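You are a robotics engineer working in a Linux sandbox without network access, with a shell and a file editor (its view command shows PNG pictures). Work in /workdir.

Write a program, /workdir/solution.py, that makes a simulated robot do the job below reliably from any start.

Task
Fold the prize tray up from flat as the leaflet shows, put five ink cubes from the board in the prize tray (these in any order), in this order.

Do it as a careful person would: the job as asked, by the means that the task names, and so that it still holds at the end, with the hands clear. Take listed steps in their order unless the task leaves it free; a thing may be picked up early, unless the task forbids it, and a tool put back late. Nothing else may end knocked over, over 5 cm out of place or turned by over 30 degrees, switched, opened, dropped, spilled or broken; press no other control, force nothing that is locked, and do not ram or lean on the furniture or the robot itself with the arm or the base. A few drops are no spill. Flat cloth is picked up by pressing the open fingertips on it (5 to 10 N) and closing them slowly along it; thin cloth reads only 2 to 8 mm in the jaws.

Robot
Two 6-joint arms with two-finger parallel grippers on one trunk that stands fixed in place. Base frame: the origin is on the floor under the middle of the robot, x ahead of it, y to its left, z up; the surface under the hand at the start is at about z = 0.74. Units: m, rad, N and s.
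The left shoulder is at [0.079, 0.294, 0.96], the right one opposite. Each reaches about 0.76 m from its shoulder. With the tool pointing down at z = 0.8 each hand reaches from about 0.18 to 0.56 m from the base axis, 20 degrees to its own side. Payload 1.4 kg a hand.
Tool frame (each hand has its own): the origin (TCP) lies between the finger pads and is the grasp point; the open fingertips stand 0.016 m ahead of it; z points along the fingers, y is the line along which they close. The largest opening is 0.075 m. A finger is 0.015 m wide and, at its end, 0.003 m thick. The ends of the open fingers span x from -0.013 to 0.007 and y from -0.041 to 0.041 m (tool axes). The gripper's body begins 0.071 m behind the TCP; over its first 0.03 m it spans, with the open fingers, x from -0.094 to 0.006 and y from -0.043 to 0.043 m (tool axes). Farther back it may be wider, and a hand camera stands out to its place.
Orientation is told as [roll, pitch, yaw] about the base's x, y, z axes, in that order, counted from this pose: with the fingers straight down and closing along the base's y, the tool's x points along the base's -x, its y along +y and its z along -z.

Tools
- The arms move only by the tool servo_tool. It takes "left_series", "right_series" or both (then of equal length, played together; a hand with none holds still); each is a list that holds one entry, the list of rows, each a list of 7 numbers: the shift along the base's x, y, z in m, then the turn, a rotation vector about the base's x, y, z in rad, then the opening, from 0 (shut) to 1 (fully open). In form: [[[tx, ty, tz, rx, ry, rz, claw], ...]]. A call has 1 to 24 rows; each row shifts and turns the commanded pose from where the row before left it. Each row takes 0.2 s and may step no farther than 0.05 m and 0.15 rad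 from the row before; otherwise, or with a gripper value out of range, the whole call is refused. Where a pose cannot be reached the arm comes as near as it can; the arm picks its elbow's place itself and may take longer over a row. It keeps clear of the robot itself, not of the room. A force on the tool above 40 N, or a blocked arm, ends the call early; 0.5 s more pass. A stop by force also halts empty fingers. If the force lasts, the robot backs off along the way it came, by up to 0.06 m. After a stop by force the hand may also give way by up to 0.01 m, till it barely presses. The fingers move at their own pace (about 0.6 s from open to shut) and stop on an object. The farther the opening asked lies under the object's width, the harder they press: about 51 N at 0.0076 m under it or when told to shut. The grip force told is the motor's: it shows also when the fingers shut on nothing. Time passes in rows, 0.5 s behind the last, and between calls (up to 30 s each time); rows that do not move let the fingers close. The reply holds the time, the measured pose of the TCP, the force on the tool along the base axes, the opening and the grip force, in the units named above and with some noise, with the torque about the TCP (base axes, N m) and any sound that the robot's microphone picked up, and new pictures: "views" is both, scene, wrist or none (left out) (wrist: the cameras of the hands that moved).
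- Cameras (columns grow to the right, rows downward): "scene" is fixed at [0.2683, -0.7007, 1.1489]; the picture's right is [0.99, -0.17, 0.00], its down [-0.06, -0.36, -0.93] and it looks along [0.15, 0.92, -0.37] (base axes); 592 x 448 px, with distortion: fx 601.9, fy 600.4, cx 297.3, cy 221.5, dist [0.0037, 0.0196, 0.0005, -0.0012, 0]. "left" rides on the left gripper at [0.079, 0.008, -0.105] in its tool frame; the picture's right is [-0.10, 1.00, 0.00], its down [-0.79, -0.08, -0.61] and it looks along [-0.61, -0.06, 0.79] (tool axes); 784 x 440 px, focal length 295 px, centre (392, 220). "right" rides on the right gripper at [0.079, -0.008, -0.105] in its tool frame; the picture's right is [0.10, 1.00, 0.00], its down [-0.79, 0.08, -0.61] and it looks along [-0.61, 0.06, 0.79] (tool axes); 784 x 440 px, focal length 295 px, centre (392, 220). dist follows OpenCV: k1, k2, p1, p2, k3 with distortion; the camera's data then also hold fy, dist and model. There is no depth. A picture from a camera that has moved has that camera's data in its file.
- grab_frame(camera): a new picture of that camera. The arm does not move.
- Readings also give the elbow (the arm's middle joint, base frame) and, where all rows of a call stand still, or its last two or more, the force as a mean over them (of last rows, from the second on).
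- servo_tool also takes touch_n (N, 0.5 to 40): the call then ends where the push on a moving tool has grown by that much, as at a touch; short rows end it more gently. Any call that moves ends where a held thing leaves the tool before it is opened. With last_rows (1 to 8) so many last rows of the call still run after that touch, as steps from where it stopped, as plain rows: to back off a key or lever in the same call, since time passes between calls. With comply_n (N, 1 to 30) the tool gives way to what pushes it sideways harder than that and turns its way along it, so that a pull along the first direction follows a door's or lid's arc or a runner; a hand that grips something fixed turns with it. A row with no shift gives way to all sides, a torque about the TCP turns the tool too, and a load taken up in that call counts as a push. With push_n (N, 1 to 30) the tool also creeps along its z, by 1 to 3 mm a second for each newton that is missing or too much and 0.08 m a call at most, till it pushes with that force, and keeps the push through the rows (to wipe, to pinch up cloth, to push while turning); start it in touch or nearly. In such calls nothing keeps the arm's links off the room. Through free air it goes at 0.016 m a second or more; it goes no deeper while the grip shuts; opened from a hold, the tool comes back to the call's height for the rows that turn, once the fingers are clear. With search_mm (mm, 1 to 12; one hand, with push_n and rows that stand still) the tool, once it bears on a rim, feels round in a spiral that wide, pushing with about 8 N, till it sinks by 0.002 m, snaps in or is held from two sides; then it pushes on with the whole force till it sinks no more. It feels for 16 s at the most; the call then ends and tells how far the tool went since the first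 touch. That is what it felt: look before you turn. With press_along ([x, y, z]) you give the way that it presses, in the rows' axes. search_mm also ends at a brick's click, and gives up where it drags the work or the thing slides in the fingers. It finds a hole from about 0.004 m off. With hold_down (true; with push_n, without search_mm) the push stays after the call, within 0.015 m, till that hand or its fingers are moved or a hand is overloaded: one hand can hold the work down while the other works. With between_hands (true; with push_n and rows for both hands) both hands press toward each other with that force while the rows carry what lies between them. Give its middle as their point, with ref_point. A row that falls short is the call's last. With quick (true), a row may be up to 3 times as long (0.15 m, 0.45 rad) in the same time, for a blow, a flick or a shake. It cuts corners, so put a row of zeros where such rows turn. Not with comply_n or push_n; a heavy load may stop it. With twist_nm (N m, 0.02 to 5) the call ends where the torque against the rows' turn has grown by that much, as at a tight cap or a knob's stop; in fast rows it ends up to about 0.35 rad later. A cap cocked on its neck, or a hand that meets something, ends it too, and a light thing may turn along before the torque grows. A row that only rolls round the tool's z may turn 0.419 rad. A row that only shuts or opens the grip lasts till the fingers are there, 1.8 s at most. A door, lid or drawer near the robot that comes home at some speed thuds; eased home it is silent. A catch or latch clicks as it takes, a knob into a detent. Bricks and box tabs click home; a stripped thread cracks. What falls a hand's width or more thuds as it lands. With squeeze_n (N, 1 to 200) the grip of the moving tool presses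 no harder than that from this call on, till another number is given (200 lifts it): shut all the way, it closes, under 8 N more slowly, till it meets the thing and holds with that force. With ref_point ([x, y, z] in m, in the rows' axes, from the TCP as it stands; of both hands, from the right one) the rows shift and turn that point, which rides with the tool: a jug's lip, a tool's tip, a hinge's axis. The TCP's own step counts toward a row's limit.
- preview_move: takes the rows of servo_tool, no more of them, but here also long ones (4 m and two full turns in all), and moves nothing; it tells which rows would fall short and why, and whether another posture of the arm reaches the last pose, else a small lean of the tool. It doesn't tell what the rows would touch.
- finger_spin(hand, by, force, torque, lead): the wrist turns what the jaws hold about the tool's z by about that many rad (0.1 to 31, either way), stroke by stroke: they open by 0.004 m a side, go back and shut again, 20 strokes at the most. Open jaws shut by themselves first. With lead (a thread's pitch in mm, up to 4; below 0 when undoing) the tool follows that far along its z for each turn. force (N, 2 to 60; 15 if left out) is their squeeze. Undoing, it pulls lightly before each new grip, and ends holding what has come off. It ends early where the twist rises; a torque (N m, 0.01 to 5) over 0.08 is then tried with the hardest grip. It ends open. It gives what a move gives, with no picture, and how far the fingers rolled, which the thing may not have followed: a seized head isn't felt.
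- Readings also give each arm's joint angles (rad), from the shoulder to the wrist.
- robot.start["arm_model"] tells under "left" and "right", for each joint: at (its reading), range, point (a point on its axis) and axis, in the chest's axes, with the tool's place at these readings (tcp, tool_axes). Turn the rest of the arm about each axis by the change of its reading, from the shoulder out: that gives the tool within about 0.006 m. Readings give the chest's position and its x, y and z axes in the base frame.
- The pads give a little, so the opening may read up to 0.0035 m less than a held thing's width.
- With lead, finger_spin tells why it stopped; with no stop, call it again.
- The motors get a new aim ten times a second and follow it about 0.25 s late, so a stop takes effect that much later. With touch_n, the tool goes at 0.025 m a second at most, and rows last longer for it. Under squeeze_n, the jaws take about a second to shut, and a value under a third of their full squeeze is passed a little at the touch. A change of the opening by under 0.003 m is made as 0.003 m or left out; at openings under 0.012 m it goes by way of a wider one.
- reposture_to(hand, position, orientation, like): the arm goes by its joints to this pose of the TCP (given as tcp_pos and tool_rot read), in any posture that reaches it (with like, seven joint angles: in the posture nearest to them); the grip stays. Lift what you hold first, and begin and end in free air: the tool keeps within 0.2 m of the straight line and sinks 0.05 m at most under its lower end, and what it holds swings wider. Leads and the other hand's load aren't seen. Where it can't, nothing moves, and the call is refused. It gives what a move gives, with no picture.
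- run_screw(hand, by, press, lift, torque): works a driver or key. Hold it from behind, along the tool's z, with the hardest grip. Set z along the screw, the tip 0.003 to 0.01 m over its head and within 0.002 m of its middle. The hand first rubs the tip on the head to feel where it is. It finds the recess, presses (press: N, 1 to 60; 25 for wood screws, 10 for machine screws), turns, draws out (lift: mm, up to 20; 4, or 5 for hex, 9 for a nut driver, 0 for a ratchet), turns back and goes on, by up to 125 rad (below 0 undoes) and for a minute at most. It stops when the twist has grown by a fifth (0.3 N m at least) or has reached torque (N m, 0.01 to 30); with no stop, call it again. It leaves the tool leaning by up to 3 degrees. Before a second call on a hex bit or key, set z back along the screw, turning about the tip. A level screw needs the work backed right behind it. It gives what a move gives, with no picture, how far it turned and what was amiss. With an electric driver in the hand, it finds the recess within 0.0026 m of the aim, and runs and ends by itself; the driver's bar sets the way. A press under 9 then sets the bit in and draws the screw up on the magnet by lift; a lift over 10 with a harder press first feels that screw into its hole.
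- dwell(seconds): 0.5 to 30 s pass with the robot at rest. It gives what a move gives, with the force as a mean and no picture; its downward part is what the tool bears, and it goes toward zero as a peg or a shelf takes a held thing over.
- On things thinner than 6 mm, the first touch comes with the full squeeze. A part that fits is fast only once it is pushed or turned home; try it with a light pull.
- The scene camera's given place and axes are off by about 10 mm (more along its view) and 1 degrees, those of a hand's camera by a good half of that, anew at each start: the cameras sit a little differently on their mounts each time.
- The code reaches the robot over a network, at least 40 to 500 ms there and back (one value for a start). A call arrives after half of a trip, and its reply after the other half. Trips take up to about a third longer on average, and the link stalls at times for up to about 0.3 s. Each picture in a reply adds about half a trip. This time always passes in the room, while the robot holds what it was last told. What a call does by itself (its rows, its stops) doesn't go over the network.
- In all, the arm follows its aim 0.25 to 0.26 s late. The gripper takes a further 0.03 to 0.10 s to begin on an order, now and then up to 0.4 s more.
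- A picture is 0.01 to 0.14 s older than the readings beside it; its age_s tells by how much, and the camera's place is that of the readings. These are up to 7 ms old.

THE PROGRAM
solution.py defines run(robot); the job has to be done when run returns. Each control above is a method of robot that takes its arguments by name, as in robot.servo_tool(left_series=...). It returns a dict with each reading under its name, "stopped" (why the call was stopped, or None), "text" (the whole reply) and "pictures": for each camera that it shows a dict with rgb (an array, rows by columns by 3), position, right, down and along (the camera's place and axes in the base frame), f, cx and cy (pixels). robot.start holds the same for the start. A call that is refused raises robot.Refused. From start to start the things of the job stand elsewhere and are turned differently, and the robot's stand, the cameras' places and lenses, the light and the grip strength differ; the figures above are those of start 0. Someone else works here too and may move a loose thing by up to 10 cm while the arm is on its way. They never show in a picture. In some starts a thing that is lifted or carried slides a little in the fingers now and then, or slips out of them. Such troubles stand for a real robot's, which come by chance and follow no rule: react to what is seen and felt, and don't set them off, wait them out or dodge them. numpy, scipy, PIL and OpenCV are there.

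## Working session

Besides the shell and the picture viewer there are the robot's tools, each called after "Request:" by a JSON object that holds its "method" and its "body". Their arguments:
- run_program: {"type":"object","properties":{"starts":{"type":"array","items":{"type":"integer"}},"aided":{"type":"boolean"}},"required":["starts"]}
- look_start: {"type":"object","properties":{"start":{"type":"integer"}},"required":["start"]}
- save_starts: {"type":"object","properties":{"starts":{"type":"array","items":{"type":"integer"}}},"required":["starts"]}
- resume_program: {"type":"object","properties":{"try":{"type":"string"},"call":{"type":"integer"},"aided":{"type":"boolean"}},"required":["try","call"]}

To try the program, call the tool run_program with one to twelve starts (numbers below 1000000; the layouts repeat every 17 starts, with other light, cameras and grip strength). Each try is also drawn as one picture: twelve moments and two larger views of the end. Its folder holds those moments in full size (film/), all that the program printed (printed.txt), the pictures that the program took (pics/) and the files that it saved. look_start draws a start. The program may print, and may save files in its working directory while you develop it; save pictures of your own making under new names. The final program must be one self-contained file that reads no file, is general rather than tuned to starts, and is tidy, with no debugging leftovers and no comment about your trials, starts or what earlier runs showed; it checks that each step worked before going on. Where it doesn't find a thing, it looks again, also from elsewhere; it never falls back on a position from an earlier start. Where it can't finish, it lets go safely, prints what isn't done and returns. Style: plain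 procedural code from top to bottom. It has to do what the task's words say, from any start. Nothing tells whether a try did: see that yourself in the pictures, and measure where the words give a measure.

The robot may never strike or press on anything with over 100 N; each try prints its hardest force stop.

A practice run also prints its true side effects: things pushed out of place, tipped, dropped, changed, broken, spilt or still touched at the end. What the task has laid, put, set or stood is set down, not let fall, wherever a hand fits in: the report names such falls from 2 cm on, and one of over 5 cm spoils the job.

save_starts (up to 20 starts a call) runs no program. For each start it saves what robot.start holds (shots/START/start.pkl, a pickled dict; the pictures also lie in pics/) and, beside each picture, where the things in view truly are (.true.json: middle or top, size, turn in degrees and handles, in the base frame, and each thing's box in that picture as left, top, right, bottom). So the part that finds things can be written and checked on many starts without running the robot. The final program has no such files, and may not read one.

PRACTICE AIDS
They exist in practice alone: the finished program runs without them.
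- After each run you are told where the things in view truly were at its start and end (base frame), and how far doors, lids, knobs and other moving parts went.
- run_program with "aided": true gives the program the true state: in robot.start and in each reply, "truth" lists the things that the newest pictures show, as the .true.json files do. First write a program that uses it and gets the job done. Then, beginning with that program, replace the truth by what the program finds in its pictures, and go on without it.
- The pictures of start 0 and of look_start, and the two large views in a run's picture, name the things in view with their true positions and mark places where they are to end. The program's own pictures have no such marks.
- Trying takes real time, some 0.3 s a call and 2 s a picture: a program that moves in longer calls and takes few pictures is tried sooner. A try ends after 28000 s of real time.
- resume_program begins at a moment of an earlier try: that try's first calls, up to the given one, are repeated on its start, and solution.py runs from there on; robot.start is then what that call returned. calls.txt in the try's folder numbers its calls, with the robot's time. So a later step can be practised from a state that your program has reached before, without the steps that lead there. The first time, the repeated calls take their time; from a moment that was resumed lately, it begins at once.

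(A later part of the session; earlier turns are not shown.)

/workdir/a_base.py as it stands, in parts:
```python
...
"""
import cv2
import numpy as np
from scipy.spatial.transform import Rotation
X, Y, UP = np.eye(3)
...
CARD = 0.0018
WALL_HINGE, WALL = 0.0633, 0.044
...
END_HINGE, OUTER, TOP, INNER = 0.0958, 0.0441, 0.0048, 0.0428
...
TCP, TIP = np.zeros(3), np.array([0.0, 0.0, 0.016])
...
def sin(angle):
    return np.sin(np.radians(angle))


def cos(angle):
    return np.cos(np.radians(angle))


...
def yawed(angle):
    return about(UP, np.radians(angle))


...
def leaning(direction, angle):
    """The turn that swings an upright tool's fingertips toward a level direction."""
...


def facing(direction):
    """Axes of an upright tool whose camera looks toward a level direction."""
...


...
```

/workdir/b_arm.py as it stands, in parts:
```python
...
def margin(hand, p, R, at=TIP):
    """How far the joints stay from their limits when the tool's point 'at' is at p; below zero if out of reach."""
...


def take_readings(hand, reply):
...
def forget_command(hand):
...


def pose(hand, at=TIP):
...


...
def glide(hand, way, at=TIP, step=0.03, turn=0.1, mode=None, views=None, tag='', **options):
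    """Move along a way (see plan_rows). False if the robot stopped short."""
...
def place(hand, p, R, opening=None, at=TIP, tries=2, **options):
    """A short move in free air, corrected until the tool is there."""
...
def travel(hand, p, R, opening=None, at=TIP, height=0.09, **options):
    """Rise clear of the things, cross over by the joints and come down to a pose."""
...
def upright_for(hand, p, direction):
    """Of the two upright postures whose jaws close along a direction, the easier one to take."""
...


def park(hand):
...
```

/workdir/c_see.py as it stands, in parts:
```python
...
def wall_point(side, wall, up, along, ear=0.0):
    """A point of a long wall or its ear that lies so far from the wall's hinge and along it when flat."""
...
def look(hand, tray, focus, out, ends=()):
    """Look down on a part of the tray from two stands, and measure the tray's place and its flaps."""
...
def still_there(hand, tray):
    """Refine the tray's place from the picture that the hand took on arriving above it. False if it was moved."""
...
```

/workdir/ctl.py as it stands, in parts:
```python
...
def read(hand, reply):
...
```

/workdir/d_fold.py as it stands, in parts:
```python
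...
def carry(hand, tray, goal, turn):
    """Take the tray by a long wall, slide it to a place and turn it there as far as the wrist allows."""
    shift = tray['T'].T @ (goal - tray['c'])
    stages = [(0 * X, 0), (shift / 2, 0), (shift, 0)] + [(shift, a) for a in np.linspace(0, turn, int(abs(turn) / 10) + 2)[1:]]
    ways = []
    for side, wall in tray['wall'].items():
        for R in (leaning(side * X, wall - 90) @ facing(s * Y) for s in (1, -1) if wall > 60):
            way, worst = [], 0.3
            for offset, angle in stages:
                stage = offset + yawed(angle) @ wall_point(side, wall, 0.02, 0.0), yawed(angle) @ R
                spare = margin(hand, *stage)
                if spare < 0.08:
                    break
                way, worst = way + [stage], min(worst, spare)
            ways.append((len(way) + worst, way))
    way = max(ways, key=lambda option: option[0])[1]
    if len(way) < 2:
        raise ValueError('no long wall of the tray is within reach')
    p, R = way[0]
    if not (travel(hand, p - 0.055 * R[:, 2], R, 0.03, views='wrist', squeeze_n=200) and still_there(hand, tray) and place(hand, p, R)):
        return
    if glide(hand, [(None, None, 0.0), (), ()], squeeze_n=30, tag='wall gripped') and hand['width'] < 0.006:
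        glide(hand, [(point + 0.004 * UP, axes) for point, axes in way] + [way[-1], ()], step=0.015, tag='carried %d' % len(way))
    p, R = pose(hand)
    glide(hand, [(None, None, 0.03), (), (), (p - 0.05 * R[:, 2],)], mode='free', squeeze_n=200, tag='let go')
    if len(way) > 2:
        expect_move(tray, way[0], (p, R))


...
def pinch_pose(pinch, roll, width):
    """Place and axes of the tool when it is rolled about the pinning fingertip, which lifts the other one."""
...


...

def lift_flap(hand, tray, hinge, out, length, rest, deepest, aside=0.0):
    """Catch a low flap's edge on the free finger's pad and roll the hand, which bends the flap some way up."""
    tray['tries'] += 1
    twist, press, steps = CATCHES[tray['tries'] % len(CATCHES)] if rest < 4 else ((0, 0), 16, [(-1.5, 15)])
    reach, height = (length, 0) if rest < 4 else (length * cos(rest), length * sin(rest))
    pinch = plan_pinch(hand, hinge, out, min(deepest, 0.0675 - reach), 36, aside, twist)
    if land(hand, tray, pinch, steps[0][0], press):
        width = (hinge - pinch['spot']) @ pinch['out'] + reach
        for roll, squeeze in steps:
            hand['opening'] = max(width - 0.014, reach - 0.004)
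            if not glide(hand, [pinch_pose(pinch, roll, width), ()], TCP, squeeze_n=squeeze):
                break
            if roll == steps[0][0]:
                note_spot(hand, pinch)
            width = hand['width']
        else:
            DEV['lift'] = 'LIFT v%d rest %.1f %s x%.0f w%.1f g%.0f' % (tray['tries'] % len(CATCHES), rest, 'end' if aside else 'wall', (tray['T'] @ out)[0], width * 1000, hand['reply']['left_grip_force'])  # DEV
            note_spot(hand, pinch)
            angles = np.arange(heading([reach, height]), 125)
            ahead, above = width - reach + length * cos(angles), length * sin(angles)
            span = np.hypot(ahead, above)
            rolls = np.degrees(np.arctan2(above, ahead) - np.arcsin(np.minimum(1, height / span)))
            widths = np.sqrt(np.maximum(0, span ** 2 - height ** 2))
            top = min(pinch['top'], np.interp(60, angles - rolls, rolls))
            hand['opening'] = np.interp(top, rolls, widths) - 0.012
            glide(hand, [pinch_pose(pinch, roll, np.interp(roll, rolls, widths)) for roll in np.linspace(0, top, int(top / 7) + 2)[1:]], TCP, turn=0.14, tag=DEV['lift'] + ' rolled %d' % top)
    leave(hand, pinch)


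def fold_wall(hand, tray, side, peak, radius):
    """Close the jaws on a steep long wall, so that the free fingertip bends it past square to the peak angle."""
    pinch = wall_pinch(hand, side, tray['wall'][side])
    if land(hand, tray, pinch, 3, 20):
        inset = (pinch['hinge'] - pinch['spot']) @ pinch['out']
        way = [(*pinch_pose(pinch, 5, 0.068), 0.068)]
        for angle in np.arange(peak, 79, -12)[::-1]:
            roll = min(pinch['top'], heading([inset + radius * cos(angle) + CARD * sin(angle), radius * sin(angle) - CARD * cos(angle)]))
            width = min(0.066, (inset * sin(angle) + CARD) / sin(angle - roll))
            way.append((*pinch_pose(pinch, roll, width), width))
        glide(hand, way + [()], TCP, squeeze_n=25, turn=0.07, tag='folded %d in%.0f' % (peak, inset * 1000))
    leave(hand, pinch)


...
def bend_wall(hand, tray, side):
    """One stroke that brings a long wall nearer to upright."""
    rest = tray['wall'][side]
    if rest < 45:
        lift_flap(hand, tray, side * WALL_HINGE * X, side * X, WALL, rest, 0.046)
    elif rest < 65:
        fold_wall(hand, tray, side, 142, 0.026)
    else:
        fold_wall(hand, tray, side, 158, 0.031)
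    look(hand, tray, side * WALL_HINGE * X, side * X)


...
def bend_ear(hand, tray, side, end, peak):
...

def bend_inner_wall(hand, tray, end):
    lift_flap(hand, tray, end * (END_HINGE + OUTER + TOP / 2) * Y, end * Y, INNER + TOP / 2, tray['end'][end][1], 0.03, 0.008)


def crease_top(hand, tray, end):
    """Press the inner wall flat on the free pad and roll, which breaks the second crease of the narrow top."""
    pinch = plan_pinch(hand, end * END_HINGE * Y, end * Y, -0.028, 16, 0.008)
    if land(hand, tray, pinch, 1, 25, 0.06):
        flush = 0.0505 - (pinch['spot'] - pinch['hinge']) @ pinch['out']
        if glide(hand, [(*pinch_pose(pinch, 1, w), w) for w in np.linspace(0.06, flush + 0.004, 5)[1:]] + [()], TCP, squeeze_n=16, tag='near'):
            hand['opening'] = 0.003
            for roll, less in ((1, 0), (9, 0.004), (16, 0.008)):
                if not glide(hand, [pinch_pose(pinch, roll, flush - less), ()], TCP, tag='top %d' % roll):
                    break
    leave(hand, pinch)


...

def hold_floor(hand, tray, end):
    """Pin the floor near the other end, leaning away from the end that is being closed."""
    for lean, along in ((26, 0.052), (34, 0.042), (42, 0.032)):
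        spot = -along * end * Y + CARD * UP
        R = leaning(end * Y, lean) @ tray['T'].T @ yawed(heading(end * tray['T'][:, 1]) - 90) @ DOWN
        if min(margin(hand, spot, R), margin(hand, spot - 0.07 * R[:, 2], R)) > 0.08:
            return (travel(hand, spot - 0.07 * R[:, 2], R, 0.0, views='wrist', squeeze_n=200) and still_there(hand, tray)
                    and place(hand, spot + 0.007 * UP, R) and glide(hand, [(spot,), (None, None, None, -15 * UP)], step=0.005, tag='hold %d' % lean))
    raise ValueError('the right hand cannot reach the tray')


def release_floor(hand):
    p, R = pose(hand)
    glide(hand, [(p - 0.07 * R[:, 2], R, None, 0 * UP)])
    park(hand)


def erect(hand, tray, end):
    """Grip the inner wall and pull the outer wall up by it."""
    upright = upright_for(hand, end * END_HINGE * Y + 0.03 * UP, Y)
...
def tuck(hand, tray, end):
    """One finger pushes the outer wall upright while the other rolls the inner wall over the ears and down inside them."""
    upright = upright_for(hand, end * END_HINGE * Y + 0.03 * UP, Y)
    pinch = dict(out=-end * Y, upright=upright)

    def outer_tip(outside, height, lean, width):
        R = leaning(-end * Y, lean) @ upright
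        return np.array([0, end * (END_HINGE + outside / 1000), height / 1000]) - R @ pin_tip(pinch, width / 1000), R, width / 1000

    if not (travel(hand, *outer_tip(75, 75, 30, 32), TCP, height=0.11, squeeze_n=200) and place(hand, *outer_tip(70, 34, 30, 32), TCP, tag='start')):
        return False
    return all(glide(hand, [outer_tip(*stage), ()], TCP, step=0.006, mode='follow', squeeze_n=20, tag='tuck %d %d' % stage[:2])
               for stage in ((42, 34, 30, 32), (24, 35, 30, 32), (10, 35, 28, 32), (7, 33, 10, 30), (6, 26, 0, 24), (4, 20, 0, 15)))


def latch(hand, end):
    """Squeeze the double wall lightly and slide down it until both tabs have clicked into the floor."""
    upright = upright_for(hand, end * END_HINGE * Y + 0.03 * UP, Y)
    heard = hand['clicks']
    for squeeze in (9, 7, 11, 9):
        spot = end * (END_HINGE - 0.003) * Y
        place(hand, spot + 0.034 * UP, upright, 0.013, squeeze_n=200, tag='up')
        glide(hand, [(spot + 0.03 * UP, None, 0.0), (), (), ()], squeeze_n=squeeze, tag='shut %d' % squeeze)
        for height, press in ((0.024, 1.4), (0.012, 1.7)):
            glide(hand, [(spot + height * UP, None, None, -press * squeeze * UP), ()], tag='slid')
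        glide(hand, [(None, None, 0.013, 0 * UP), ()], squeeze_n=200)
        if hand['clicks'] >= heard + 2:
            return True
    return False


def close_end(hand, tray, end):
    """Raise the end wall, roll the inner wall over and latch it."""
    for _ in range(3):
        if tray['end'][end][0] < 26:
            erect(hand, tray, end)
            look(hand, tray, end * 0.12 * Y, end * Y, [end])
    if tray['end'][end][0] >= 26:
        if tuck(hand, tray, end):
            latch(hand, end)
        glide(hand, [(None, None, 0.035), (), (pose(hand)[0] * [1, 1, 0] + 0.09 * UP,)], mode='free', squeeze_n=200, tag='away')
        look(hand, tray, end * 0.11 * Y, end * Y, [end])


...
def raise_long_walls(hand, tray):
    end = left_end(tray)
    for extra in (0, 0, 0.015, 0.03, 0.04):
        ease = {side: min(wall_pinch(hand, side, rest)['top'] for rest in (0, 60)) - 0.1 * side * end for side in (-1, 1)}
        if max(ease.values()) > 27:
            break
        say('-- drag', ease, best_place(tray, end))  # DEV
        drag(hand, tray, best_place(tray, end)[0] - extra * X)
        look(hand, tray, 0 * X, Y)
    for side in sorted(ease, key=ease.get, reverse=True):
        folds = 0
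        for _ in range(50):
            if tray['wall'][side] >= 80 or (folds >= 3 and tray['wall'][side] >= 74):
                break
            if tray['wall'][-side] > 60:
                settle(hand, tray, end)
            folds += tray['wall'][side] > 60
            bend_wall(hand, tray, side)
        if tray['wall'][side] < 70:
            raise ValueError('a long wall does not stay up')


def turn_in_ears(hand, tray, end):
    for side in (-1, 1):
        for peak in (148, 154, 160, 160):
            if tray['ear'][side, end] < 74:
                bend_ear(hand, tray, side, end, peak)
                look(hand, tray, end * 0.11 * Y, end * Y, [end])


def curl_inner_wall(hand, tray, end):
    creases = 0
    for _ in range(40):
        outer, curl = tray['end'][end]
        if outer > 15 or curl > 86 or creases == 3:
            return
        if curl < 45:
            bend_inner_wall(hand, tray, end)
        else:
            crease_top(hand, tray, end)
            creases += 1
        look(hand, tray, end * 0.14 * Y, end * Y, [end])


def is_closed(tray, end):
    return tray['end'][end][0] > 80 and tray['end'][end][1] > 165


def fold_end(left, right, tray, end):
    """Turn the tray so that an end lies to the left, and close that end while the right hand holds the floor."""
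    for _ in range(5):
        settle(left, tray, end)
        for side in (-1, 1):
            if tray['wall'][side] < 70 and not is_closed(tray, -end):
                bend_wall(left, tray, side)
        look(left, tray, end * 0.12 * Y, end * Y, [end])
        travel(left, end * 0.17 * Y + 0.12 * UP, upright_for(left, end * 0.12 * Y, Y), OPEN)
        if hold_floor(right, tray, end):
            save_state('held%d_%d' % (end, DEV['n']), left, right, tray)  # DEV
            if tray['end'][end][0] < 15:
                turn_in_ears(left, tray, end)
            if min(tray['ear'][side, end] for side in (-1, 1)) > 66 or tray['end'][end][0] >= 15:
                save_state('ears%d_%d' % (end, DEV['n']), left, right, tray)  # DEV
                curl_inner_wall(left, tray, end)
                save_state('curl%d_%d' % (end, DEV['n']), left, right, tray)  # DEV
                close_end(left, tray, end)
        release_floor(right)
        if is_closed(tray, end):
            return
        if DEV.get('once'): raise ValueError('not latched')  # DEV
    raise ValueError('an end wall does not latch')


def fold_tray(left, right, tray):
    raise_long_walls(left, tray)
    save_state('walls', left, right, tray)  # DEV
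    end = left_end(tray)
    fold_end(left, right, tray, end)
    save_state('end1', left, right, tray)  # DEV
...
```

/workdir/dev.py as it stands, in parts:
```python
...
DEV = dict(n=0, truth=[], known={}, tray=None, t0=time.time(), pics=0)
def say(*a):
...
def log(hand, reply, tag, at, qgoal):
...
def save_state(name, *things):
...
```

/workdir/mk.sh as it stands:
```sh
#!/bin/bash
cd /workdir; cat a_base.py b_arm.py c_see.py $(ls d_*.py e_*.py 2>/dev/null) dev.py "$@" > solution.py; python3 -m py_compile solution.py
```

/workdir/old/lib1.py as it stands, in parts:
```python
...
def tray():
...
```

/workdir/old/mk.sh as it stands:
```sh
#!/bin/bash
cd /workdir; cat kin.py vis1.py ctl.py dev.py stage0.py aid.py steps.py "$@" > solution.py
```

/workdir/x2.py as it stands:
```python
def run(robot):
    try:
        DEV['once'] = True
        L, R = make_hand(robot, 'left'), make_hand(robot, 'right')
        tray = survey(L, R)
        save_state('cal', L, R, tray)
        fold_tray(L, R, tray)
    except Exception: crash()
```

View /workdir/v/a.png

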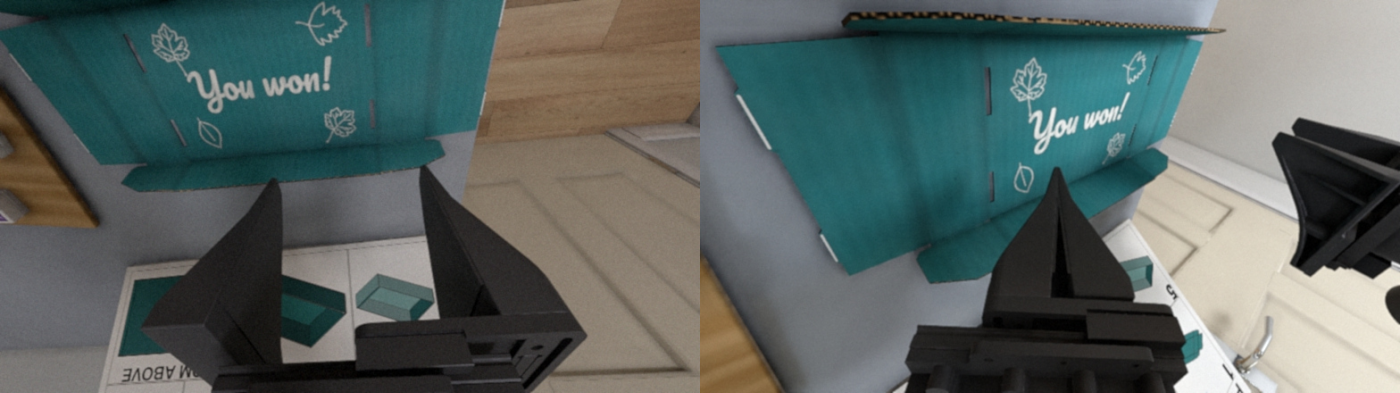

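```bash
cd /workdir && cat > ed.py <<'E'
import re
def load(f):
    global s,fn; fn=f; s=open(f).read()
def sub(name,new):
    global s
    m=re.search(r'^def %s\(.*?(?=^\n\n(def |# |[A-Z_]+ =)|\Z)'%name,s,re.S|re.M)
    assert m,name
    s=s[:m.start()]+new.lstrip('\n')+s[m.end():]
    s=re.sub(r'\n{4,}','\n\n\n',s)
def rep(a,b):
    global s
    assert s.count(a)==1,(s.count(a),a)
    s=s.replace(a,b)
def save(): open(fn,'w').write(s)
E
python3 - <<'E'
exec(open('ed.py').read())
load('d_fold.py')
rep('''    for side, wall in tray['wall'].items():
        for R in (leaning(side * X, wall - 90) @ facing(s * Y) for s in (1, -1) if wall > 60):
            way, worst = [], 0.3
            for offset, angle in stages:
                stage = offset + yawed(angle) @ wall_point(side, wall, 0.02, 0.0), yawed(angle) @ R
                spare = margin(hand, *stage)
                if spare < 0.08:
                    break
                way, worst = way + [stage], min(worst, spare)
            ways.append((len(way) + worst, way))
''','''    for side, along, s in itertools.product([side for side in (-1, 1) if tray['wall'][side] > 60], (0, -0.05, 0.05), (1, -1)):
        wall = tray['wall'][side]
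        R = leaning(side * X, 4 if along else wall - 90) @ facing(s * Y)
        way, worst = [], 0.3
        for offset, angle in stages:
            stage = offset + yawed(angle) @ wall_point(side, wall, 0.02, along), yawed(angle) @ R
            spare = min(margin(hand, *stage), margin(hand, stage[0] + 0.055 * UP, stage[1]))
            if spare < 0.08:
                break
            way, worst = way + [stage], min(worst, spare)
        ways.append((len(way) + worst - 5 * abs(along), way))
''')
rep("def lift_flap(hand, tray, hinge, out, length, rest, deepest, aside=0.0):","def lift_flap(hand, tray, hinge, out, length, rest, deepest, most, aside=0.0):")
rep("min(deepest, 0.0675 - reach), 36, aside, twist)","min(deepest, 0.0675 - reach), most, aside, twist)")
rep("""            if not glide(hand, [pinch_pose(pinch, roll, width), ()], TCP, squeeze_n=squeeze):""",
"""            if not glide(hand, [pinch_pose(pinch, roll, width), ()] + [()] * (len(steps) == 1), TCP, squeeze_n=squeeze):""")
rep("side * X, WALL, rest, 0.046)","side * X, WALL, rest, 0.046, 36)")
rep("""        glide(hand, way + [()], TCP, squeeze_n=25, turn=0.07, tag='folded %d in%.0f' % (peak, inset * 1000))
""","""        if peak > 150:  # rolling back presses the wall farther down
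            way.append(pinch_pose(pinch, 14, width))
        glide(hand, way + [()], TCP, squeeze_n=25, turn=0.07, tag='folded %d in%.0f' % (peak, inset * 1000))
""")
sub('bend_inner_wall','''
def sweep_inner_wall(hand, tray, end):
    """Bring the shut fingertips, leaning outward, under the inner wall's raised edge and sweep it past square."""
    out, rest = end * Y, tray['end'][end][1]
    crease = (END_HINGE + OUTER + TOP) * out + CARD / 2 * UP
    R = leaning(-out, 33) @ upright_for(hand, crease, Y)
    way = []
    for angle in np.linspace(rest, 102, int((102 - rest) / 9) + 2):
        along, across = cos(angle) * out + sin(angle) * UP, sin(angle) * out - cos(angle) * UP
        tip = crease + (INNER * along - 0.001 * out - 0.008 * UP if angle < 57 else 0.035 * along + 0.003 * across)
        way.append((np.r_[tip[:2], max(0.004, tip[2])], R, 0.0, -min(4.5, 1.8 / sin(angle)) * out))
    start = way[0][0] + 0.016 * out
    if travel(hand, start + 0.03 * UP, R, 0.0, squeeze_n=200) and place(hand, start + 0.004 * UP, R) and place(hand, start, R, tag='start'):
        glide(hand, [way[0][:1]] + way + [()], step=0.008, tag='swept')
    glide(hand, [(way[-1][0] + 0.03 * out, R, None, 0 * UP), (way[-1][0] + 0.05 * out + 0.04 * UP,)], step=0.015)
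''')
rep("((1, 0), (9, 0.004), (16, 0.008))","((1, 0), (9, 0.004), (15, 0.007))")
rep("-0.028, 16, 0.008)","-0.028, 16, 0.012)")
sub('hold_floor','''
def hold_floor(hand, tray, end):
    """Set the shut fingertips on the floor near the other end, leaning away from the end that is being closed."""
    for lean in (26, 32, 38):
        along = 0.076 - WALL * sin(lean) / cos(lean) if is_closed(tray, -end) else 0.066
        spot = -along * end * Y + CARD * UP
        R = leaning(yawed(-25) @ (end * Y), lean) @ facing(end * X)
        if min(margin(hand, spot, R), margin(hand, spot - 0.07 * R[:, 2], R)) > 0.15:
            return (travel(hand, spot - 0.07 * R[:, 2], R, 0.0, views='wrist', squeeze_n=200) and still_there(hand, tray)
                    and place(hand, spot + 0.007 * UP, R) and glide(hand, [(spot,), (None, None, None, -15 * UP)], step=0.005, tag='hold %d' % lean))
    raise ValueError('the right hand cannot reach the tray')


def keep_pressing(hand):
    """Renew the holding hand's push, which a stop of the other hand ends."""
    reply = hand['robot'].servo_tool(**{hand['name'] + '_series': [[[0] * 7] * 2]}, push_n=16, press_along=[0, 0, -1], hold_down=True)
    take_readings(hand, reply)
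    log(hand, reply, 'press' * (abs(reply['right_wrist_force'][2] - 18) > 6), TIP, hand['aim'])  # DEV
''')
sub('release_floor','''
def release_floor(hand):
    p, R = pose(hand)
    forget_command(hand)
    glide(hand, [(p + 0.03 * UP,), (p + 0.04 * UP - 0.05 * R[:, 2],)], step=0.015)
    park(hand)
''')
rep('''    return all(glide(hand, [outer_tip(*stage), ()], TCP, step=0.006, mode='follow', squeeze_n=20, tag='tuck %d %d' % stage[:2])
               for stage in ((42, 34, 30, 32), (24, 35, 30, 32), (10, 35, 28, 32), (7, 33, 10, 30), (6, 26, 0, 24), (4, 20, 0, 15)))
''','''    for stage in ((42, 34, 30, 32), (24, 35, 30, 32), (10, 35, 28, 32), (7, 33, 10, 30), (6, 26, 0, 24), (4, 20, 0, 15)):
        goal = outer_tip(*stage)
        if not glide(hand, [goal, ()], TCP, step=0.006, mode='follow', squeeze_n=20, tag='tuck %d %d' % stage[:2]):
            return False
        if pose(hand, TCP)[0][2] > goal[0][2] + 0.012:  # the inner wall rests on the ears
            return False
    return True
''')
rep('''        for height, press in ((0.024, 1.4), (0.012, 1.7)):''','''        if not 0.004 < hand['width'] < 0.012:
            return False
        for height, press in ((0.024, 1.4), (0.012, 1.7)):''')
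sub('close_end','''
def close_end(hand, tray, end):
    """Push the end wall upright, roll the inner wall over and latch it."""
    heard = hand['clicks']
    if tuck(hand, tray, end):
        latch(hand, end)
    say('clicks', hand['clicks'] - heard)  # DEV
    hand['opening'] = hand['width']
    p = pose(hand)[0]
    glide(hand, [(p, None, 0.035, 0 * UP), (), (p * [1, 1, 0] + 0.09 * UP,)], squeeze_n=200, tag='away')
''')
rep("if tray['wall'][side] >= 80 or (folds >= 3 and tray['wall'][side] >= 74):","if tray['wall'][side] >= 85 or (folds >= 3 and tray['wall'][side] >= 76):")
sub('turn_in_ears','')
sub('curl_inner_wall','')
sub('is_closed','''
def is_closed(tray, end):
    return tray['end'][end][0] > 80  # an end wall that isn't latched springs back


def work_on_end(hand, holder, tray, end):
    """Stroke by stroke: ears in, inner wall and top creased, end wall up, inner wall over and latched."""
    counts = collections.Counter()
    while not is_closed(tray, end) and counts['all'] < 50 and counts['tuck'] < 3:
        keep_pressing(holder)
        outer, curl = tray['end'][end]
        side = min((-1, 1), key=lambda side: tray['ear'][side, end])
        if outer < 15 and curl < 25 and tray['ear'][side, end] < 72:
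            stroke = side
            bend_ear(hand, tray, side, end, min(160, 149 + 5 * counts[side]))
        elif outer < 26 and curl < 15:
            stroke = 'lift'
            lift_flap(hand, tray, end * (END_HINGE + OUTER + TOP / 2) * Y, end * Y, INNER + TOP / 2, curl, 0.013, 28, 0.012)
        elif outer < 26 and curl < 42:
            stroke = 'sweep'
            sweep_inner_wall(hand, tray, end)
        elif outer < 26 and curl < 78 and counts['crease'] < 3 and not counts['erect']:
            stroke = 'crease'
            crease_top(hand, tray, end)
        elif outer < 26:
            stroke = 'erect'
            erect(hand, tray, end)
        else:
            stroke = 'tuck'
            save_state('tuck%d_%d' % (end, DEV['n']), hand, holder, tray)  # DEV
            close_end(hand, tray, end)
        counts.update([stroke, 'all'])
        look(hand, tray, end * 0.12 * Y, end * Y, [end])
''')
rep('''            if tray['end'][end][0] < 15:
                turn_in_ears(left, tray, end)
            if min(tray['ear'][side, end] for side in (-1, 1)) > 66 or tray['end'][end][0] >= 15:
                save_state('ears%d_%d' % (end, DEV['n']), left, right, tray)  # DEV
                curl_inner_wall(left, tray, end)
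                save_state('curl%d_%d' % (end, DEV['n']), left, right, tray)  # DEV
                close_end(left, tray, end)
''','''            work_on_end(left, right, tray, end)
''')
save()
load('a_base.py'); rep("import cv2\n","import collections\nimport itertools\n\nimport cv2\n"); save()
E
./mk.sh x2.py; grep -n "^def " d_fold.py | tail -12
```

```text
277:def keep_pressing(hand):
284:def release_floor(hand):
291:def erect(hand, tray, end):
311:def tuck(hand, tray, end):
331:def latch(hand, end):
349:def close_end(hand, tray, end):
362:def left_end(tray):
366:def raise_long_walls(hand, tray):
388:def is_closed(tray, end):
392:def work_on_end(hand, holder, tray, end):
422:def fold_end(left, right, tray, end):
441:def fold_tray(left, right, tray):
```

Request:
{"method": "run_program", "body": {"starts": [1,3,6,11,14,15], "aided": true}}

```text
start 1: the program ran to its end; ended at 1517 s after 717 calls; force stops 2, the hardest at 40 N; side effects: none; picture: runs/057_start1/film.png
truly, at the start (base frame, m): prize tray middle [0.468, 0.128, 0.741], turned -110.0 degrees; ink cube middle [0.38, -0.225, 0.76], turned -102.0 degrees; prize tray inside top [0.471, 0.126, 0.742], turned -110.0 degrees; ink cube middle [0.469, -0.158, 0.76], turned -101.0 degrees; ink cube middle [0.39, -0.147, 0.76], turned -94.0 degrees; ink cube middle [0.544, -0.207, 0.76], turned -93.0 degrees; ink cube middle [0.459, -0.235, 0.76], turned -95.0 degrees; prize tray right front ear middle [0.347, 0.042, 0.741], turned to 0.0 degrees (shut 90.0, open 0.0); prize tray front wall middle [0.387, 0.157, 0.741], turned to 0.0 degrees (shut 90.0, open 0.0); prize tray right outer wall middle [0.428, 0.017, 0.741], turned to 0.0 degrees (shut 90.0, open 0.0);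 prize tray right wall top middle [0.419, -0.006, 0.741], turned to 0.0 degrees (shut 90.0, open 0.0); prize tray right inner wall middle [0.411, -0.029, 0.741], turned to 0.0 degrees (shut 90.0, open 0.0); prize tray right back ear middle [0.506, -0.015, 0.741], turned to 0.0 degrees (shut 90.0, open 0.0); prize tray left front ear middle [0.43, 0.27, 0.741], turned to 0.0 degrees (shut 90.0, open 0.0); prize tray back wall middle [0.548, 0.099, 0.741], turned to 0.0 degrees (shut 90.0, open 0.0); prize tray left outer wall middle [0.508, 0.239, 0.741], turned to 0.0 degrees (shut 90.0, open 0.0)
truly, at the end (base frame, m): prize tray middle [0.365, 0.058, 0.741], turned 89.0 degrees; ink cube middle [0.385, -0.208, 0.76], turned -108.0 degrees; prize tray inside top [0.361, 0.058, 0.742], turned 89.0 degrees; ink cube middle [0.48, -0.151, 0.76], turned -106.0 degrees; ink cube middle [0.402, -0.134, 0.76], turned -100.0 degrees; ink cube middle [0.549, -0.207, 0.76], turned -99.0 degrees; ink cube middle [0.463, -0.226, 0.76], turned -101.0 degrees; prize tray right wall top middle [0.367, 0.152, 0.785], turned to 86.3 degrees (shut 90.0, open 0.0); prize tray right outer wall middle [0.367, 0.154, 0.763], turned to 89.4 degrees (shut 90.0, open 0.0); prize tray right inner wall middle [0.367, 0.149, 0.764], turned to 92.7 degrees (shut 90.0, open 0.0); prize tray front wall middle [0.428, 0.056, 0.763], turned to 89.2 degrees (shut 90.0, open 0.0); prize tray back wall middle [0.301, 0.059, 0.763], turned to 89.3 degrees (shut 90.0, open 0.0); prize tray left wall top middle [0.362, -0.036, 0.785], turned to 94.5 degrees (shut 90.0, open 0.0); prize tray left inner wall middle [0.362, -0.033, 0.763], turned to 84.6 degrees (shut 90.0, open 0.0); prize tray left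 outer wall middle [0.362, -0.038, 0.763], turned to 89.4 degrees (shut 90.0, open 0.0); prize tray left back ear middle [0.326, -0.035, 0.762], turned to 89.5 degrees (shut 90.0, open 0.0)
truly, parts that move: prize tray right front ear turns from 90 (shut) to 0 (open) degrees: 0 at the start, -5.7 to 148.5 on the way, 89.5 at the end; prize tray front wall turns from 90 (shut) to 0 (open) degrees: 0 at the start, 0 to 140.2 on the way, 89.2 at the end; prize tray right outer wall turns from 90 (shut) to 0 (open) degrees: 0 at the start, -0.5 to 90.5 on the way, 89.4 at the end; prize tray right wall top turns from 90 (shut) to 0 (open) degrees: 0 at the start, -0.1 to 88.2 on the way, 86.3 at the end; prize tray right inner wall turns from 90 (shut) to 0 (open) degrees: 0 at the start, -0.4 to 108.7 on the way, 92.7 at the end; prize tray right back ear turns from 90 (shut) to 0 (open) degrees: 0 at the start, -17.7 to 158.2 on the way, 89.5 at the end; prize tray left front ear turns from 90 (shut) to 0 (open) degrees: 0 at the start, -5.7 to 155.2 on the way, 89.5 at the end; prize tray back wall turns from 90 (shut) to 0 (open) degrees: 0 at the start, 0 to 145.4 on the way, 89.3 at the end

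start 3: the program ran to its end; ended at 1232 s after 614 calls; force stops 1, the hardest at 40 N; side effects: none; picture: runs/057_start3/film.png
truly, at the start (base frame, m): prize tray middle [0.371, 0.154, 0.741], turned 85.0 degrees; ink cube middle [0.402, -0.154, 0.76], turned 73.0 degrees; prize tray inside top [0.367, 0.154, 0.742], turned 85.0 degrees; ink cube middle [0.308, -0.213, 0.76], turned 74.0 degrees; ink cube middle [0.324, -0.137, 0.76], turned 80.0 degrees; ink cube middle [0.238, -0.158, 0.76], turned 82.0 degrees; ink cube middle [0.386, -0.23, 0.76], turned 81.0 degrees; prize tray left back ear middle [0.276, 0.041, 0.741], turned to 0.0 degrees (shut 90.0, open 0.0); board middle [0.316, -0.175, 0.745], turned 78.0 degrees; prize tray left outer wall middle [0.36, 0.036, 0.741], turned to 0.0 degrees (shut 90.0, open 0.0); prize tray left wall top middle [0.358, 0.012, 0.741], turned to 0.0 degrees (shut 90.0, open 0.0); prize tray left inner wall middle [0.356, -0.012, 0.741], turned to 0.0 degrees (shut 90.0, open 0.0); prize tray back wall middle [0.286, 0.162, 0.741], turned to 0.0 degrees (shut 90.0, open 0.0); leaf-stamped t-shirt middle [0.398, -0.406, 0.77], its own corners (two of the hem, then the upper outer ends) [[0.417, -0.358, 0.742], [0.412, -0.423, 0.741], [0.415, -0.49, 0.741], [0.359, -0.344, 0.741]], the middle of its top edge [0.387, -0.459, 0.767], 21% lying open; prize tray left front ear middle [0.443, 0.026, 0.741], turned to 0.0 degrees (shut 90.0, open 0.0); prize tray front wall middle [0.456, 0.146, 0.741], turned to 0.0 degrees (shut 90.0, open 0.0)
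truly, at the end (base frame, m): prize tray middle [0.372, 0.14, 0.741], turned -89.0 degrees; ink cube middle [0.402, -0.154, 0.76], turned 73.0 degrees; prize tray inside top [0.376, 0.14, 0.742], turned -89.0 degrees; ink cube middle [0.308, -0.213, 0.76], turned 74.0 degrees; ink cube middle [0.324, -0.137, 0.76], turned 80.0 degrees; ink cube middle [0.238, -0.158, 0.76], turned 82.0 degrees; ink cube middle [0.386, -0.23, 0.76], turned 81.0 degrees; prize tray left wall top middle [0.371, 0.234, 0.785], turned to 88.8 degrees (shut 90.0, open 0.0); prize tray left inner wall middle [0.371, 0.231, 0.764], turned to 90.2 degrees (shut 90.0, open 0.0); prize tray left outer wall middle [0.371, 0.236, 0.763], turned to 89.3 degrees (shut 90.0, open 0.0); prize tray left front ear middle [0.334, 0.233, 0.763], turned to 89.5 degrees (shut 90.0, open 0.0); prize tray back wall middle [0.436, 0.14, 0.763], turned to 86.5 degrees (shut 90.0, open 0.0); prize tray front wall middle [0.307, 0.139, 0.763], turned to 86.6 degrees (shut 90.0, open 0.0); prize tray right wall top middle [0.373, 0.046, 0.786], turned to 78.7 degrees (shut 90.0, open 0.0); prize tray right inner wall middle [0.373, 0.049, 0.764], turned to 100.2 degrees (shut 90.0, open 0.0); leaf-stamped t-shirt middle [0.398, -0.406, 0.77], its own corners (two of the hem, then the upper outer ends) [[0.417, -0.358, 0.742], [0.412, -0.423, 0.741], [0.415, -0.49, 0.741], [0.359, -0.344, 0.741]], the middle of its top edge [0.387, -0.459, 0.767], 21% lying open
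truly, parts that move: prize tray left back ear turns from 90 (shut) to 0 (open) degrees: 0 at the start, -3.9 to 146.9 on the way, 89.5 at the end; prize tray left outer wall turns from 90 (shut) to 0 (open) degrees: 0 at the start, -0.3 to 90.5 on the way, 89.3 at the end; prize tray left wall top turns from 90 (shut) to 0 (open) degrees: 0 at the start, -1.7 to 89.3 on the way, 88.8 at the end; prize tray left inner wall turns from 90 (shut) to 0 (open) degrees: 0 at the start, -0.1 to 109.4 on the way, 90.2 at the end; prize tray back wall turns from 90 (shut) to 0 (open) degrees: 0 at the start, 0 to 139.2 on the way, 86.5 at the end; prize tray left front ear turns from 90 (shut) to 0 (open) degrees: 0 at the start, -20.7 to 150.2 on the way, 89.5 at the end; prize tray front wall turns from 90 (shut) to 0 (open) degrees: 0 at the start, 0 to 146.5 on the way, 86.6 at the end; prize tray right outer wall turns from 90 (shut) to 0 (open) degrees: 0 at the start, -0.2 to 93.7 on the way, 89.4 at the end

start 6: the program ran to its end; ended at 1390 s after 696 calls; force stops 1, the hardest at 40 N; side effects: pz board was pushed out of place; picture: runs/057_start6/film.png
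truly, at the start (base frame, m): prize tray middle [0.453, 0.238, 0.741], turned -83.0 degrees; ink cube middle [0.393, -0.052, 0.76], turned -89.0 degrees; prize tray inside top [0.457, 0.239, 0.742], turned -83.0 degrees; ink cube middle [0.474, -0.014, 0.76], turned -87.0 degrees; ink cube middle [0.313, -0.05, 0.76], turned -96.0 degrees; ink cube middle [0.394, 0.026, 0.76], turned -95.0 degrees; ink cube middle [0.314, 0.028, 0.76], turned -88.0 degrees; board middle [0.394, -0.013, 0.745], turned -91.0 degrees; leaf-stamped t-shirt middle [0.448, -0.256, 0.77], its own corners (two of the hem, then the upper outer ends) [[0.467, -0.208, 0.742], [0.462, -0.273, 0.741], [0.465, -0.34, 0.741], [0.409, -0.194, 0.741]], the middle of its top edge [0.437, -0.309, 0.767], 21% lying open; prize tray front wall middle [0.368, 0.228, 0.741], turned to 0.0 degrees (shut 90.0, open 0.0); prize tray right front ear middle [0.384, 0.108, 0.741], turned to 0.0 degrees (shut 90.0, open 0.0); prize tray right inner wall middle [0.473, 0.073, 0.741], turned to -0.0 degrees (shut 90.0, open 0.0); prize tray left front ear middle [0.355, 0.348, 0.741], turned to 0.0 degrees (shut 90.0, open 0.0); prize tray right wall top middle [0.47, 0.097, 0.741], turned to -0.0 degrees (shut 90.0, open 0.0); prize tray right outer wall middle [0.467, 0.121, 0.741], turned to -0.0 degrees (shut 90.0, open 0.0); prize tray left outer wall middle [0.439, 0.355, 0.741], turned to 0.0 degrees (shut 90.0, open 0.0)
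truly, at the end (base frame, m): prize tray middle [0.361, 0.13, 0.741], turned 88.0 degrees; ink cube middle [0.394, -0.095, 0.76], turned -88.0 degrees; prize tray inside top [0.357, 0.13, 0.742], turned 88.0 degrees; ink cube middle [0.472, -0.058, 0.76], turned -85.0 degrees; ink cube middle [0.314, -0.093, 0.76], turned -97.0 degrees; ink cube middle [0.394, -0.019, 0.76], turned -95.0 degrees; ink cube middle [0.317, -0.015, 0.76], turned -91.0 degrees; prize tray right wall top middle [0.364, 0.224, 0.785], turned to 89.1 degrees (shut 90.0, open 0.0); prize tray right outer wall middle [0.364, 0.226, 0.763], turned to 89.3 degrees (shut 90.0, open 0.0); prize tray right inner wall middle [0.364, 0.221, 0.764], turned to 89.9 degrees (shut 90.0, open 0.0); prize tray front wall middle [0.424, 0.128, 0.763], turned to 89.2 degrees (shut 90.0, open 0.0); prize tray back wall middle [0.297, 0.133, 0.763], turned to 89.2 degrees (shut 90.0, open 0.0); folded yellow t-shirt middle [0.4, -0.565, 0.771], turned -89.0 degrees; prize tray left wall top middle [0.357, 0.036, 0.785], turned to 94.8 degrees (shut 90.0, open 0.0); prize tray left inner wall middle [0.357, 0.039, 0.763], turned to 84.3 degrees (shut 90.0, open 0.0); folded yellow t-shirt middle [0.41, -0.56, 0.75], turned -91.0 degrees
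truly, parts that move: prize tray front wall turns from 90 (shut) to 0 (open) degrees: 0 at the start, 0 to 138.8 on the way, 89.2 at the end; prize tray right front ear turns from 90 (shut) to 0 (open) degrees: 0 at the start, -3.2 to 146.4 on the way, 89.5 at the end; prize tray right inner wall turns from 90 (shut) to 0 (open) degrees: -0 at the start, -0 to 108.6 on the way, 89.9 at the end; prize tray left front ear turns from 90 (shut) to 0 (open) degrees: 0 at the start, -3.2 to 151.7 on the way, 89.5 at the end; prize tray right wall top turns from 90 (shut) to 0 (open) degrees: -0 at the start, -1.3 to 90.9 on the way, 89.1 at the end; prize tray right outer wall turns from 90 (shut) to 0 (open) degrees: -0 at the start, -0.4 to 90.2 on the way, 89.3 at the end; prize tray left outer wall turns from 90 (shut) to 0 (open) degrees: 0 at the start, -0.3 to 92.7 on the way, 89.4 at the end; prize tray back wall turns from 90 (shut) to 0 (open) degrees: 0 at the start, 0 to 143.2 on the way, 89.2 at the end

start 11: the program ran to its end; ended at 934 s after 502 calls; force stops 4, the hardest at 40 N; side effects: none; picture: runs/057_start11/film.png
truly, at the start (base frame, m): prize tray middle [0.392, 0.31, 0.741], turned 60.0 degrees; ink cube middle [0.38, 0.046, 0.76], turned -103.0 degrees; prize tray inside top [0.389, 0.312, 0.742], turned 60.0 degrees; ink cube middle [0.368, -0.031, 0.76], turned -97.0 degrees; ink cube middle [0.289, -0.018, 0.76], turned -104.0 degrees; ink cube middle [0.453, -0.005, 0.76], turned -95.0 degrees; ink cube middle [0.301, 0.059, 0.76], turned -96.0 degrees; prize tray left outer wall middle [0.333, 0.208, 0.741], turned to 0.0 degrees (shut 90.0, open 0.0); prize tray left back ear middle [0.259, 0.248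, 0.741], turned to 0.0 degrees (shut 90.0, open 0.0); prize tray back wall middle [0.319, 0.353, 0.741], turned to 0.0 degrees (shut 90.0, open 0.0); prize tray left wall top middle [0.32, 0.187, 0.741], turned to 0.0 degrees (shut 90.0, open 0.0); prize tray left inner wall middle [0.308, 0.166, 0.741], turned to 0.0 degrees (shut 90.0, open 0.0); prize tray left front ear middle [0.404, 0.163, 0.741], turned to 0.0 degrees (shut 90.0, open 0.0); prize tray front wall middle [0.466, 0.266, 0.741], turned to 0.0 degrees (shut 90.0, open 0.0); folded yellow t-shirt middle [0.4, -0.565, 0.771], turned -89.0 degrees; leaf-stamped t-shirt middle [0.448, -0.256, 0.77], its own corners (two of the hem, then the upper outer ends) [[0.467, -0.208, 0.742], [0.462, -0.273, 0.741], [0.465, -0.34, 0.741], [0.409, -0.194, 0.741]], the middle of its top edge [0.437, -0.309, 0.767], 21% lying open
truly, at the end (base frame, m): prize tray middle [0.322, 0.272, 0.741], turned 88.0 degrees; ink cube middle [0.377, 0.041, 0.76], turned -100.0 degrees; prize tray inside top [0.318, 0.273, 0.742], turned 88.0 degrees; ink cube middle [0.369, -0.036, 0.76], turned -94.0 degrees; ink cube middle [0.289, -0.027, 0.76], turned -101.0 degrees; ink cube middle [0.452, -0.006, 0.76], turned -91.0 degrees; ink cube middle [0.298, 0.051, 0.76], turned -93.0 degrees; prize tray right front ear middle [0.37, 0.369, 0.769], turned to 80.5 degrees (shut 90.0, open 0.0); prize tray right inner wall middle [0.329, 0.433, 0.764], turned to 21.6 degrees (shut 90.0, open 0.0); prize tray right wall top middle [0.328, 0.414, 0.751], turned to 0.7 degrees (shut 90.0, open 0.0); prize tray right back ear middle [0.286, 0.374, 0.766], turned to 75.3 degrees (shut 90.0, open 0.0); prize tray right outer wall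 middle [0.327, 0.39, 0.746], turned to 12.5 degrees (shut 90.0, open 0.0); prize tray front wall middle [0.393, 0.27, 0.762], turned to 71.5 degrees (shut 90.0, open 0.0); prize tray back wall middle [0.255, 0.275, 0.763], turned to 81.0 degrees (shut 90.0, open 0.0); folded yellow t-shirt middle [0.4, -0.565, 0.771], turned -89.0 degrees; folded yellow t-shirt middle [0.41, -0.56, 0.75], turned -91.0 degrees
truly, parts that move: prize tray left outer wall turns from 90 (shut) to 0 (open) degrees: 0 at the start, 0 to 0.7 on the way, 0 at the end; prize tray left back ear turns from 90 (shut) to 0 (open) degrees: 0 at the start, -5.8 to 0 on the way, -0.5 at the end; prize tray back wall turns from 90 (shut) to 0 (open) degrees: 0 at the start, 0 to 140 on the way, 81 at the end; prize tray left wall top turns from 90 (shut) to 0 (open) degrees: 0 at the start, -0.1 to 0.7 on the way, 0.7 at the end; prize tray left inner wall turns from 90 (shut) to 0 (open) degrees: 0 at the start, -0.1 to 0.6 on the way, 0.6 at the end; prize tray left front ear turns from 90 (shut) to 0 (open) degrees: 0 at the start, -12.5 to 0.6 on the way, 0 at the end; prize tray front wall turns from 90 (shut) to 0 (open) degrees: 0 at the start, 0 to 143.5 on the way, 71.5 at the end; prize tray right outer wall turns from 90 (shut) to 0 (open) degrees: 0 at the start, -0.2 to 34.4 on the way, 12.5 at the end

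start 14: the program ran to its end; ended at 776 s after 414 calls; force stops 5, the hardest at 40 N; side effects: none; picture: runs/057_start14/film.png
truly, at the start (base frame, m): prize tray middle [0.51, 0.075, 0.741], turned -82.0 degrees; ink cube middle [0.506, -0.315, 0.76], turned 86.0 degrees; prize tray inside top [0.513, 0.075, 0.742], turned -82.0 degrees; ink cube middle [0.586, -0.315, 0.76], turned 93.0 degrees; ink cube middle [0.506, -0.237, 0.76], turned 92.0 degrees; ink cube middle [0.586, -0.237, 0.76], turned 85.0 degrees; ink cube middle [0.426, -0.276, 0.76], turned 94.0 degrees; prize tray front wall middle [0.425, 0.063, 0.741], turned to 0.0 degrees (shut 90.0, open 0.0); prize tray right front ear middle [0.443, -0.057, 0.741], turned to 0.0 degrees (shut 90.0, open 0.0); prize tray left front ear middle [0.409, 0.183, 0.741], turned to 0.0 degrees (shut 90.0, open 0.0); prize tray right outer wall middle [0.526, -0.042, 0.741], turned to 0.0 degrees (shut 90.0, open 0.0); prize tray right wall top middle [0.529, -0.066, 0.741], turned to 0.0 degrees (shut 90.0, open 0.0); folded yellow t-shirt middle [0.5, -0.765, 0.771], turned -89.0 degrees; prize tray right inner wall middle [0.533, -0.09, 0.741], turned to 0.0 degrees (shut 90.0, open 0.0); prize tray left outer wall middle [0.493, 0.192, 0.741], turned to 0.0 degrees (shut 90.0, open 0.0); folded yellow t-shirt middle [0.51, -0.761, 0.75], turned -91.0 degrees
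truly, at the end (base frame, m): prize tray middle [0.451, 0.061, 0.741], turned -93.0 degrees; ink cube middle [0.506, -0.315, 0.76], turned 86.0 degrees; prize tray inside top [0.455, 0.061, 0.742], turned -93.0 degrees; ink cube middle [0.586, -0.315, 0.76], turned 93.0 degrees; ink cube middle [0.506, -0.237, 0.76], turned 92.0 degrees; ink cube middle [0.586, -0.237, 0.76], turned 85.0 degrees; ink cube middle [0.426, -0.276, 0.76], turned 94.0 degrees; prize tray left inner wall middle [0.457, 0.169, 0.794], turned to 41.0 degrees (shut 90.0, open 0.0); prize tray left wall top middle [0.458, 0.185, 0.777], turned to 46.4 degrees (shut 90.0, open 0.0); prize tray left back ear middle [0.496, 0.157, 0.766], turned to 79.9 degrees (shut 90.0, open 0.0); prize tray left outer wall middle [0.457, 0.171, 0.758], turned to 49.8 degrees (shut 90.0, open 0.0); prize tray left front ear middle [0.415, 0.162, 0.767], turned to 79.0 degrees (shut 90.0, open 0.0); prize tray back wall middle [0.518, 0.057, 0.763], turned to 80.6 degrees (shut 90.0, open 0.0); prize tray front wall middle [0.383, 0.065, 0.763], turned to 78.2 degrees (shut 90.0, open 0.0); prize tray right back ear middle [0.515, -0.063, 0.761], turned to -9.3 degrees (shut 90.0, open 0.0); prize tray right outer wall middle [0.444, -0.057, 0.741], turned to 0.1 degrees (shut 90.0, open 0.0)
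truly, parts that move: prize tray front wall turns from 90 (shut) to 0 (open) degrees: 0 at the start, 0 to 139.5 on the way, 78.2 at the end; prize tray right front ear turns from 90 (shut) to 0 (open) degrees: 0 at the start, -4.3 to 0.3 on the way, -0.5 at the end; prize tray left front ear turns from 90 (shut) to 0 (open) degrees: 0 at the start, -4.3 to 154.8 on the way, 79 at the end; prize tray right outer wall turns from 90 (shut) to 0 (open) degrees: 0 at the start, 0 to 0.7 on the way, 0.1 at the end; prize tray right wall top turns from 90 (shut) to 0 (open) degrees: 0 at the start, -0.1 to 0 on the way, -0.1 at the end; prize tray right inner wall turns from 90 (shut) to 0 (open) degrees: 0 at the start, 0 to 0 on the way, -0 at the end; prize tray left outer wall turns from 90 (shut) to 0 (open) degrees: 0 at the start, -0.2 to 92.7 on the way, 49.8 at the end; prize tray left wall top turns from 90 (shut) to 0 (open) degrees: 0 at the start, -0.1 to 59.2 on the way, 46.4 at the end

start 15: the program ran to its end; ended at 1956 s after 1079 calls; force stops 7, the hardest at 40 N; side effects: none; picture: runs/057_start15/film.png
truly, at the start (base frame, m): prize tray middle [0.394, 0.043, 0.741], turned -112.0 degrees; ink cube middle [0.418, -0.206, 0.76], turned 106.0 degrees; prize tray inside top [0.398, 0.042, 0.742], turned -112.0 degrees; ink cube middle [0.35, -0.263, 0.76], turned 108.0 degrees; ink cube middle [0.495, -0.186, 0.76], turned 99.0 degrees; ink cube middle [0.515, -0.261, 0.76], turned 107.0 degrees; ink cube middle [0.437, -0.281, 0.76], turned 100.0 degrees; prize tray right front ear middle [0.271, -0.037, 0.741], turned to 0.0 degrees (shut 90.0, open 0.0); prize tray front wall middle [0.315, 0.076, 0.741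], turned to 0.0 degrees (shut 90.0, open 0.0); prize tray right outer wall middle [0.35, -0.066, 0.741], turned to 0.0 degrees (shut 90.0, open 0.0); board middle [0.428, -0.244, 0.745], turned 104.0 degrees; prize tray right wall top middle [0.341, -0.088, 0.741], turned to 0.0 degrees (shut 90.0, open 0.0); prize tray right inner wall middle [0.332, -0.111, 0.741], turned to 0.0 degrees (shut 90.0, open 0.0); leaf-stamped t-shirt middle [0.498, -0.456, 0.77], its own corners (two of the hem, then the upper outer ends) [[0.517, -0.408, 0.742], [0.512, -0.473, 0.741], [0.515, -0.54, 0.741], [0.459, -0.394, 0.741]], the middle of its top edge [0.487, -0.509, 0.767], 21% lying open; prize tray left front ear middle [0.362, 0.187, 0.741], turned to 0.0 degrees (shut 90.0, open 0.0); prize tray right back ear middle [0.427, -0.101, 0.741], turned to 0.0 degrees (shut 90.0, open 0.0)
truly, at the end (base frame, m): prize tray middle [0.386, 0.091, 0.741], turned 89.0 degrees; ink cube middle [0.418, -0.206, 0.76], turned 106.0 degrees; prize tray inside top [0.382, 0.091, 0.742], turned 89.0 degrees; ink cube middle [0.35, -0.263, 0.76], turned 108.0 degrees; ink cube middle [0.495, -0.186, 0.76], turned 99.0 degrees; ink cube middle [0.515, -0.261, 0.76], turned 107.0 degrees; ink cube middle [0.437, -0.281, 0.76], turned 100.0 degrees; prize tray right inner wall middle [0.387, 0.193, 0.787], turned to 57.0 degrees (shut 90.0, open 0.0); prize tray right wall top middle [0.388, 0.214, 0.778], turned to 52.9 degrees (shut 90.0, open 0.0); prize tray right front ear middle [0.424, 0.186, 0.763], turned to 85.4 degrees (shut 90.0, open 0.0); prize tray right outer wall middle [0.388, 0.2, 0.758], turned to 50.9 degrees (shut 90.0, open 0.0); prize tray right back ear middle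 [0.35, 0.187, 0.763], turned to 85.5 degrees (shut 90.0, open 0.0); prize tray front wall middle [0.45, 0.09, 0.763], turned to 87.1 degrees (shut 90.0, open 0.0); prize tray back wall middle [0.321, 0.092, 0.763], turned to 87.1 degrees (shut 90.0, open 0.0); prize tray left wall top middle [0.384, -0.003, 0.785], turned to 84.4 degrees (shut 90.0, open 0.0); prize tray left inner wall middle [0.384, 0.0, 0.764], turned to 94.6 degrees (shut 90.0, open 0.0)
truly, parts that move: prize tray right front ear turns from 90 (shut) to 0 (open) degrees: 0 at the start, -7.2 to 148.8 on the way, 85.4 at the end; prize tray front wall turns from 90 (shut) to 0 (open) degrees: 0 at the start, 0 to 140.9 on the way, 87.1 at the end; prize tray right outer wall turns from 90 (shut) to 0 (open) degrees: 0 at the start, -0.3 to 90.6 on the way, 50.9 at the end; prize tray right wall top turns from 90 (shut) to 0 (open) degrees: 0 at the start, -1.6 to 100.1 on the way, 52.9 at the end; prize tray right inner wall turns from 90 (shut) to 0 (open) degrees: 0 at the start, -1.9 to 98.1 on the way, 57 at the end; prize tray left front ear turns from 90 (shut) to 0 (open) degrees: 0 at the start, -7.2 to 153.5 on the way, 89.5 at the end; prize tray right back ear turns from 90 (shut) to 0 (open) degrees: 0 at the start, -10.2 to 151.9 on the way, 85.5 at the end; prize tray left outer wall turns from 90 (shut) to 0 (open) degrees: 0 at the start, -0.5 to 93 on the way, 89.3 at the end
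```

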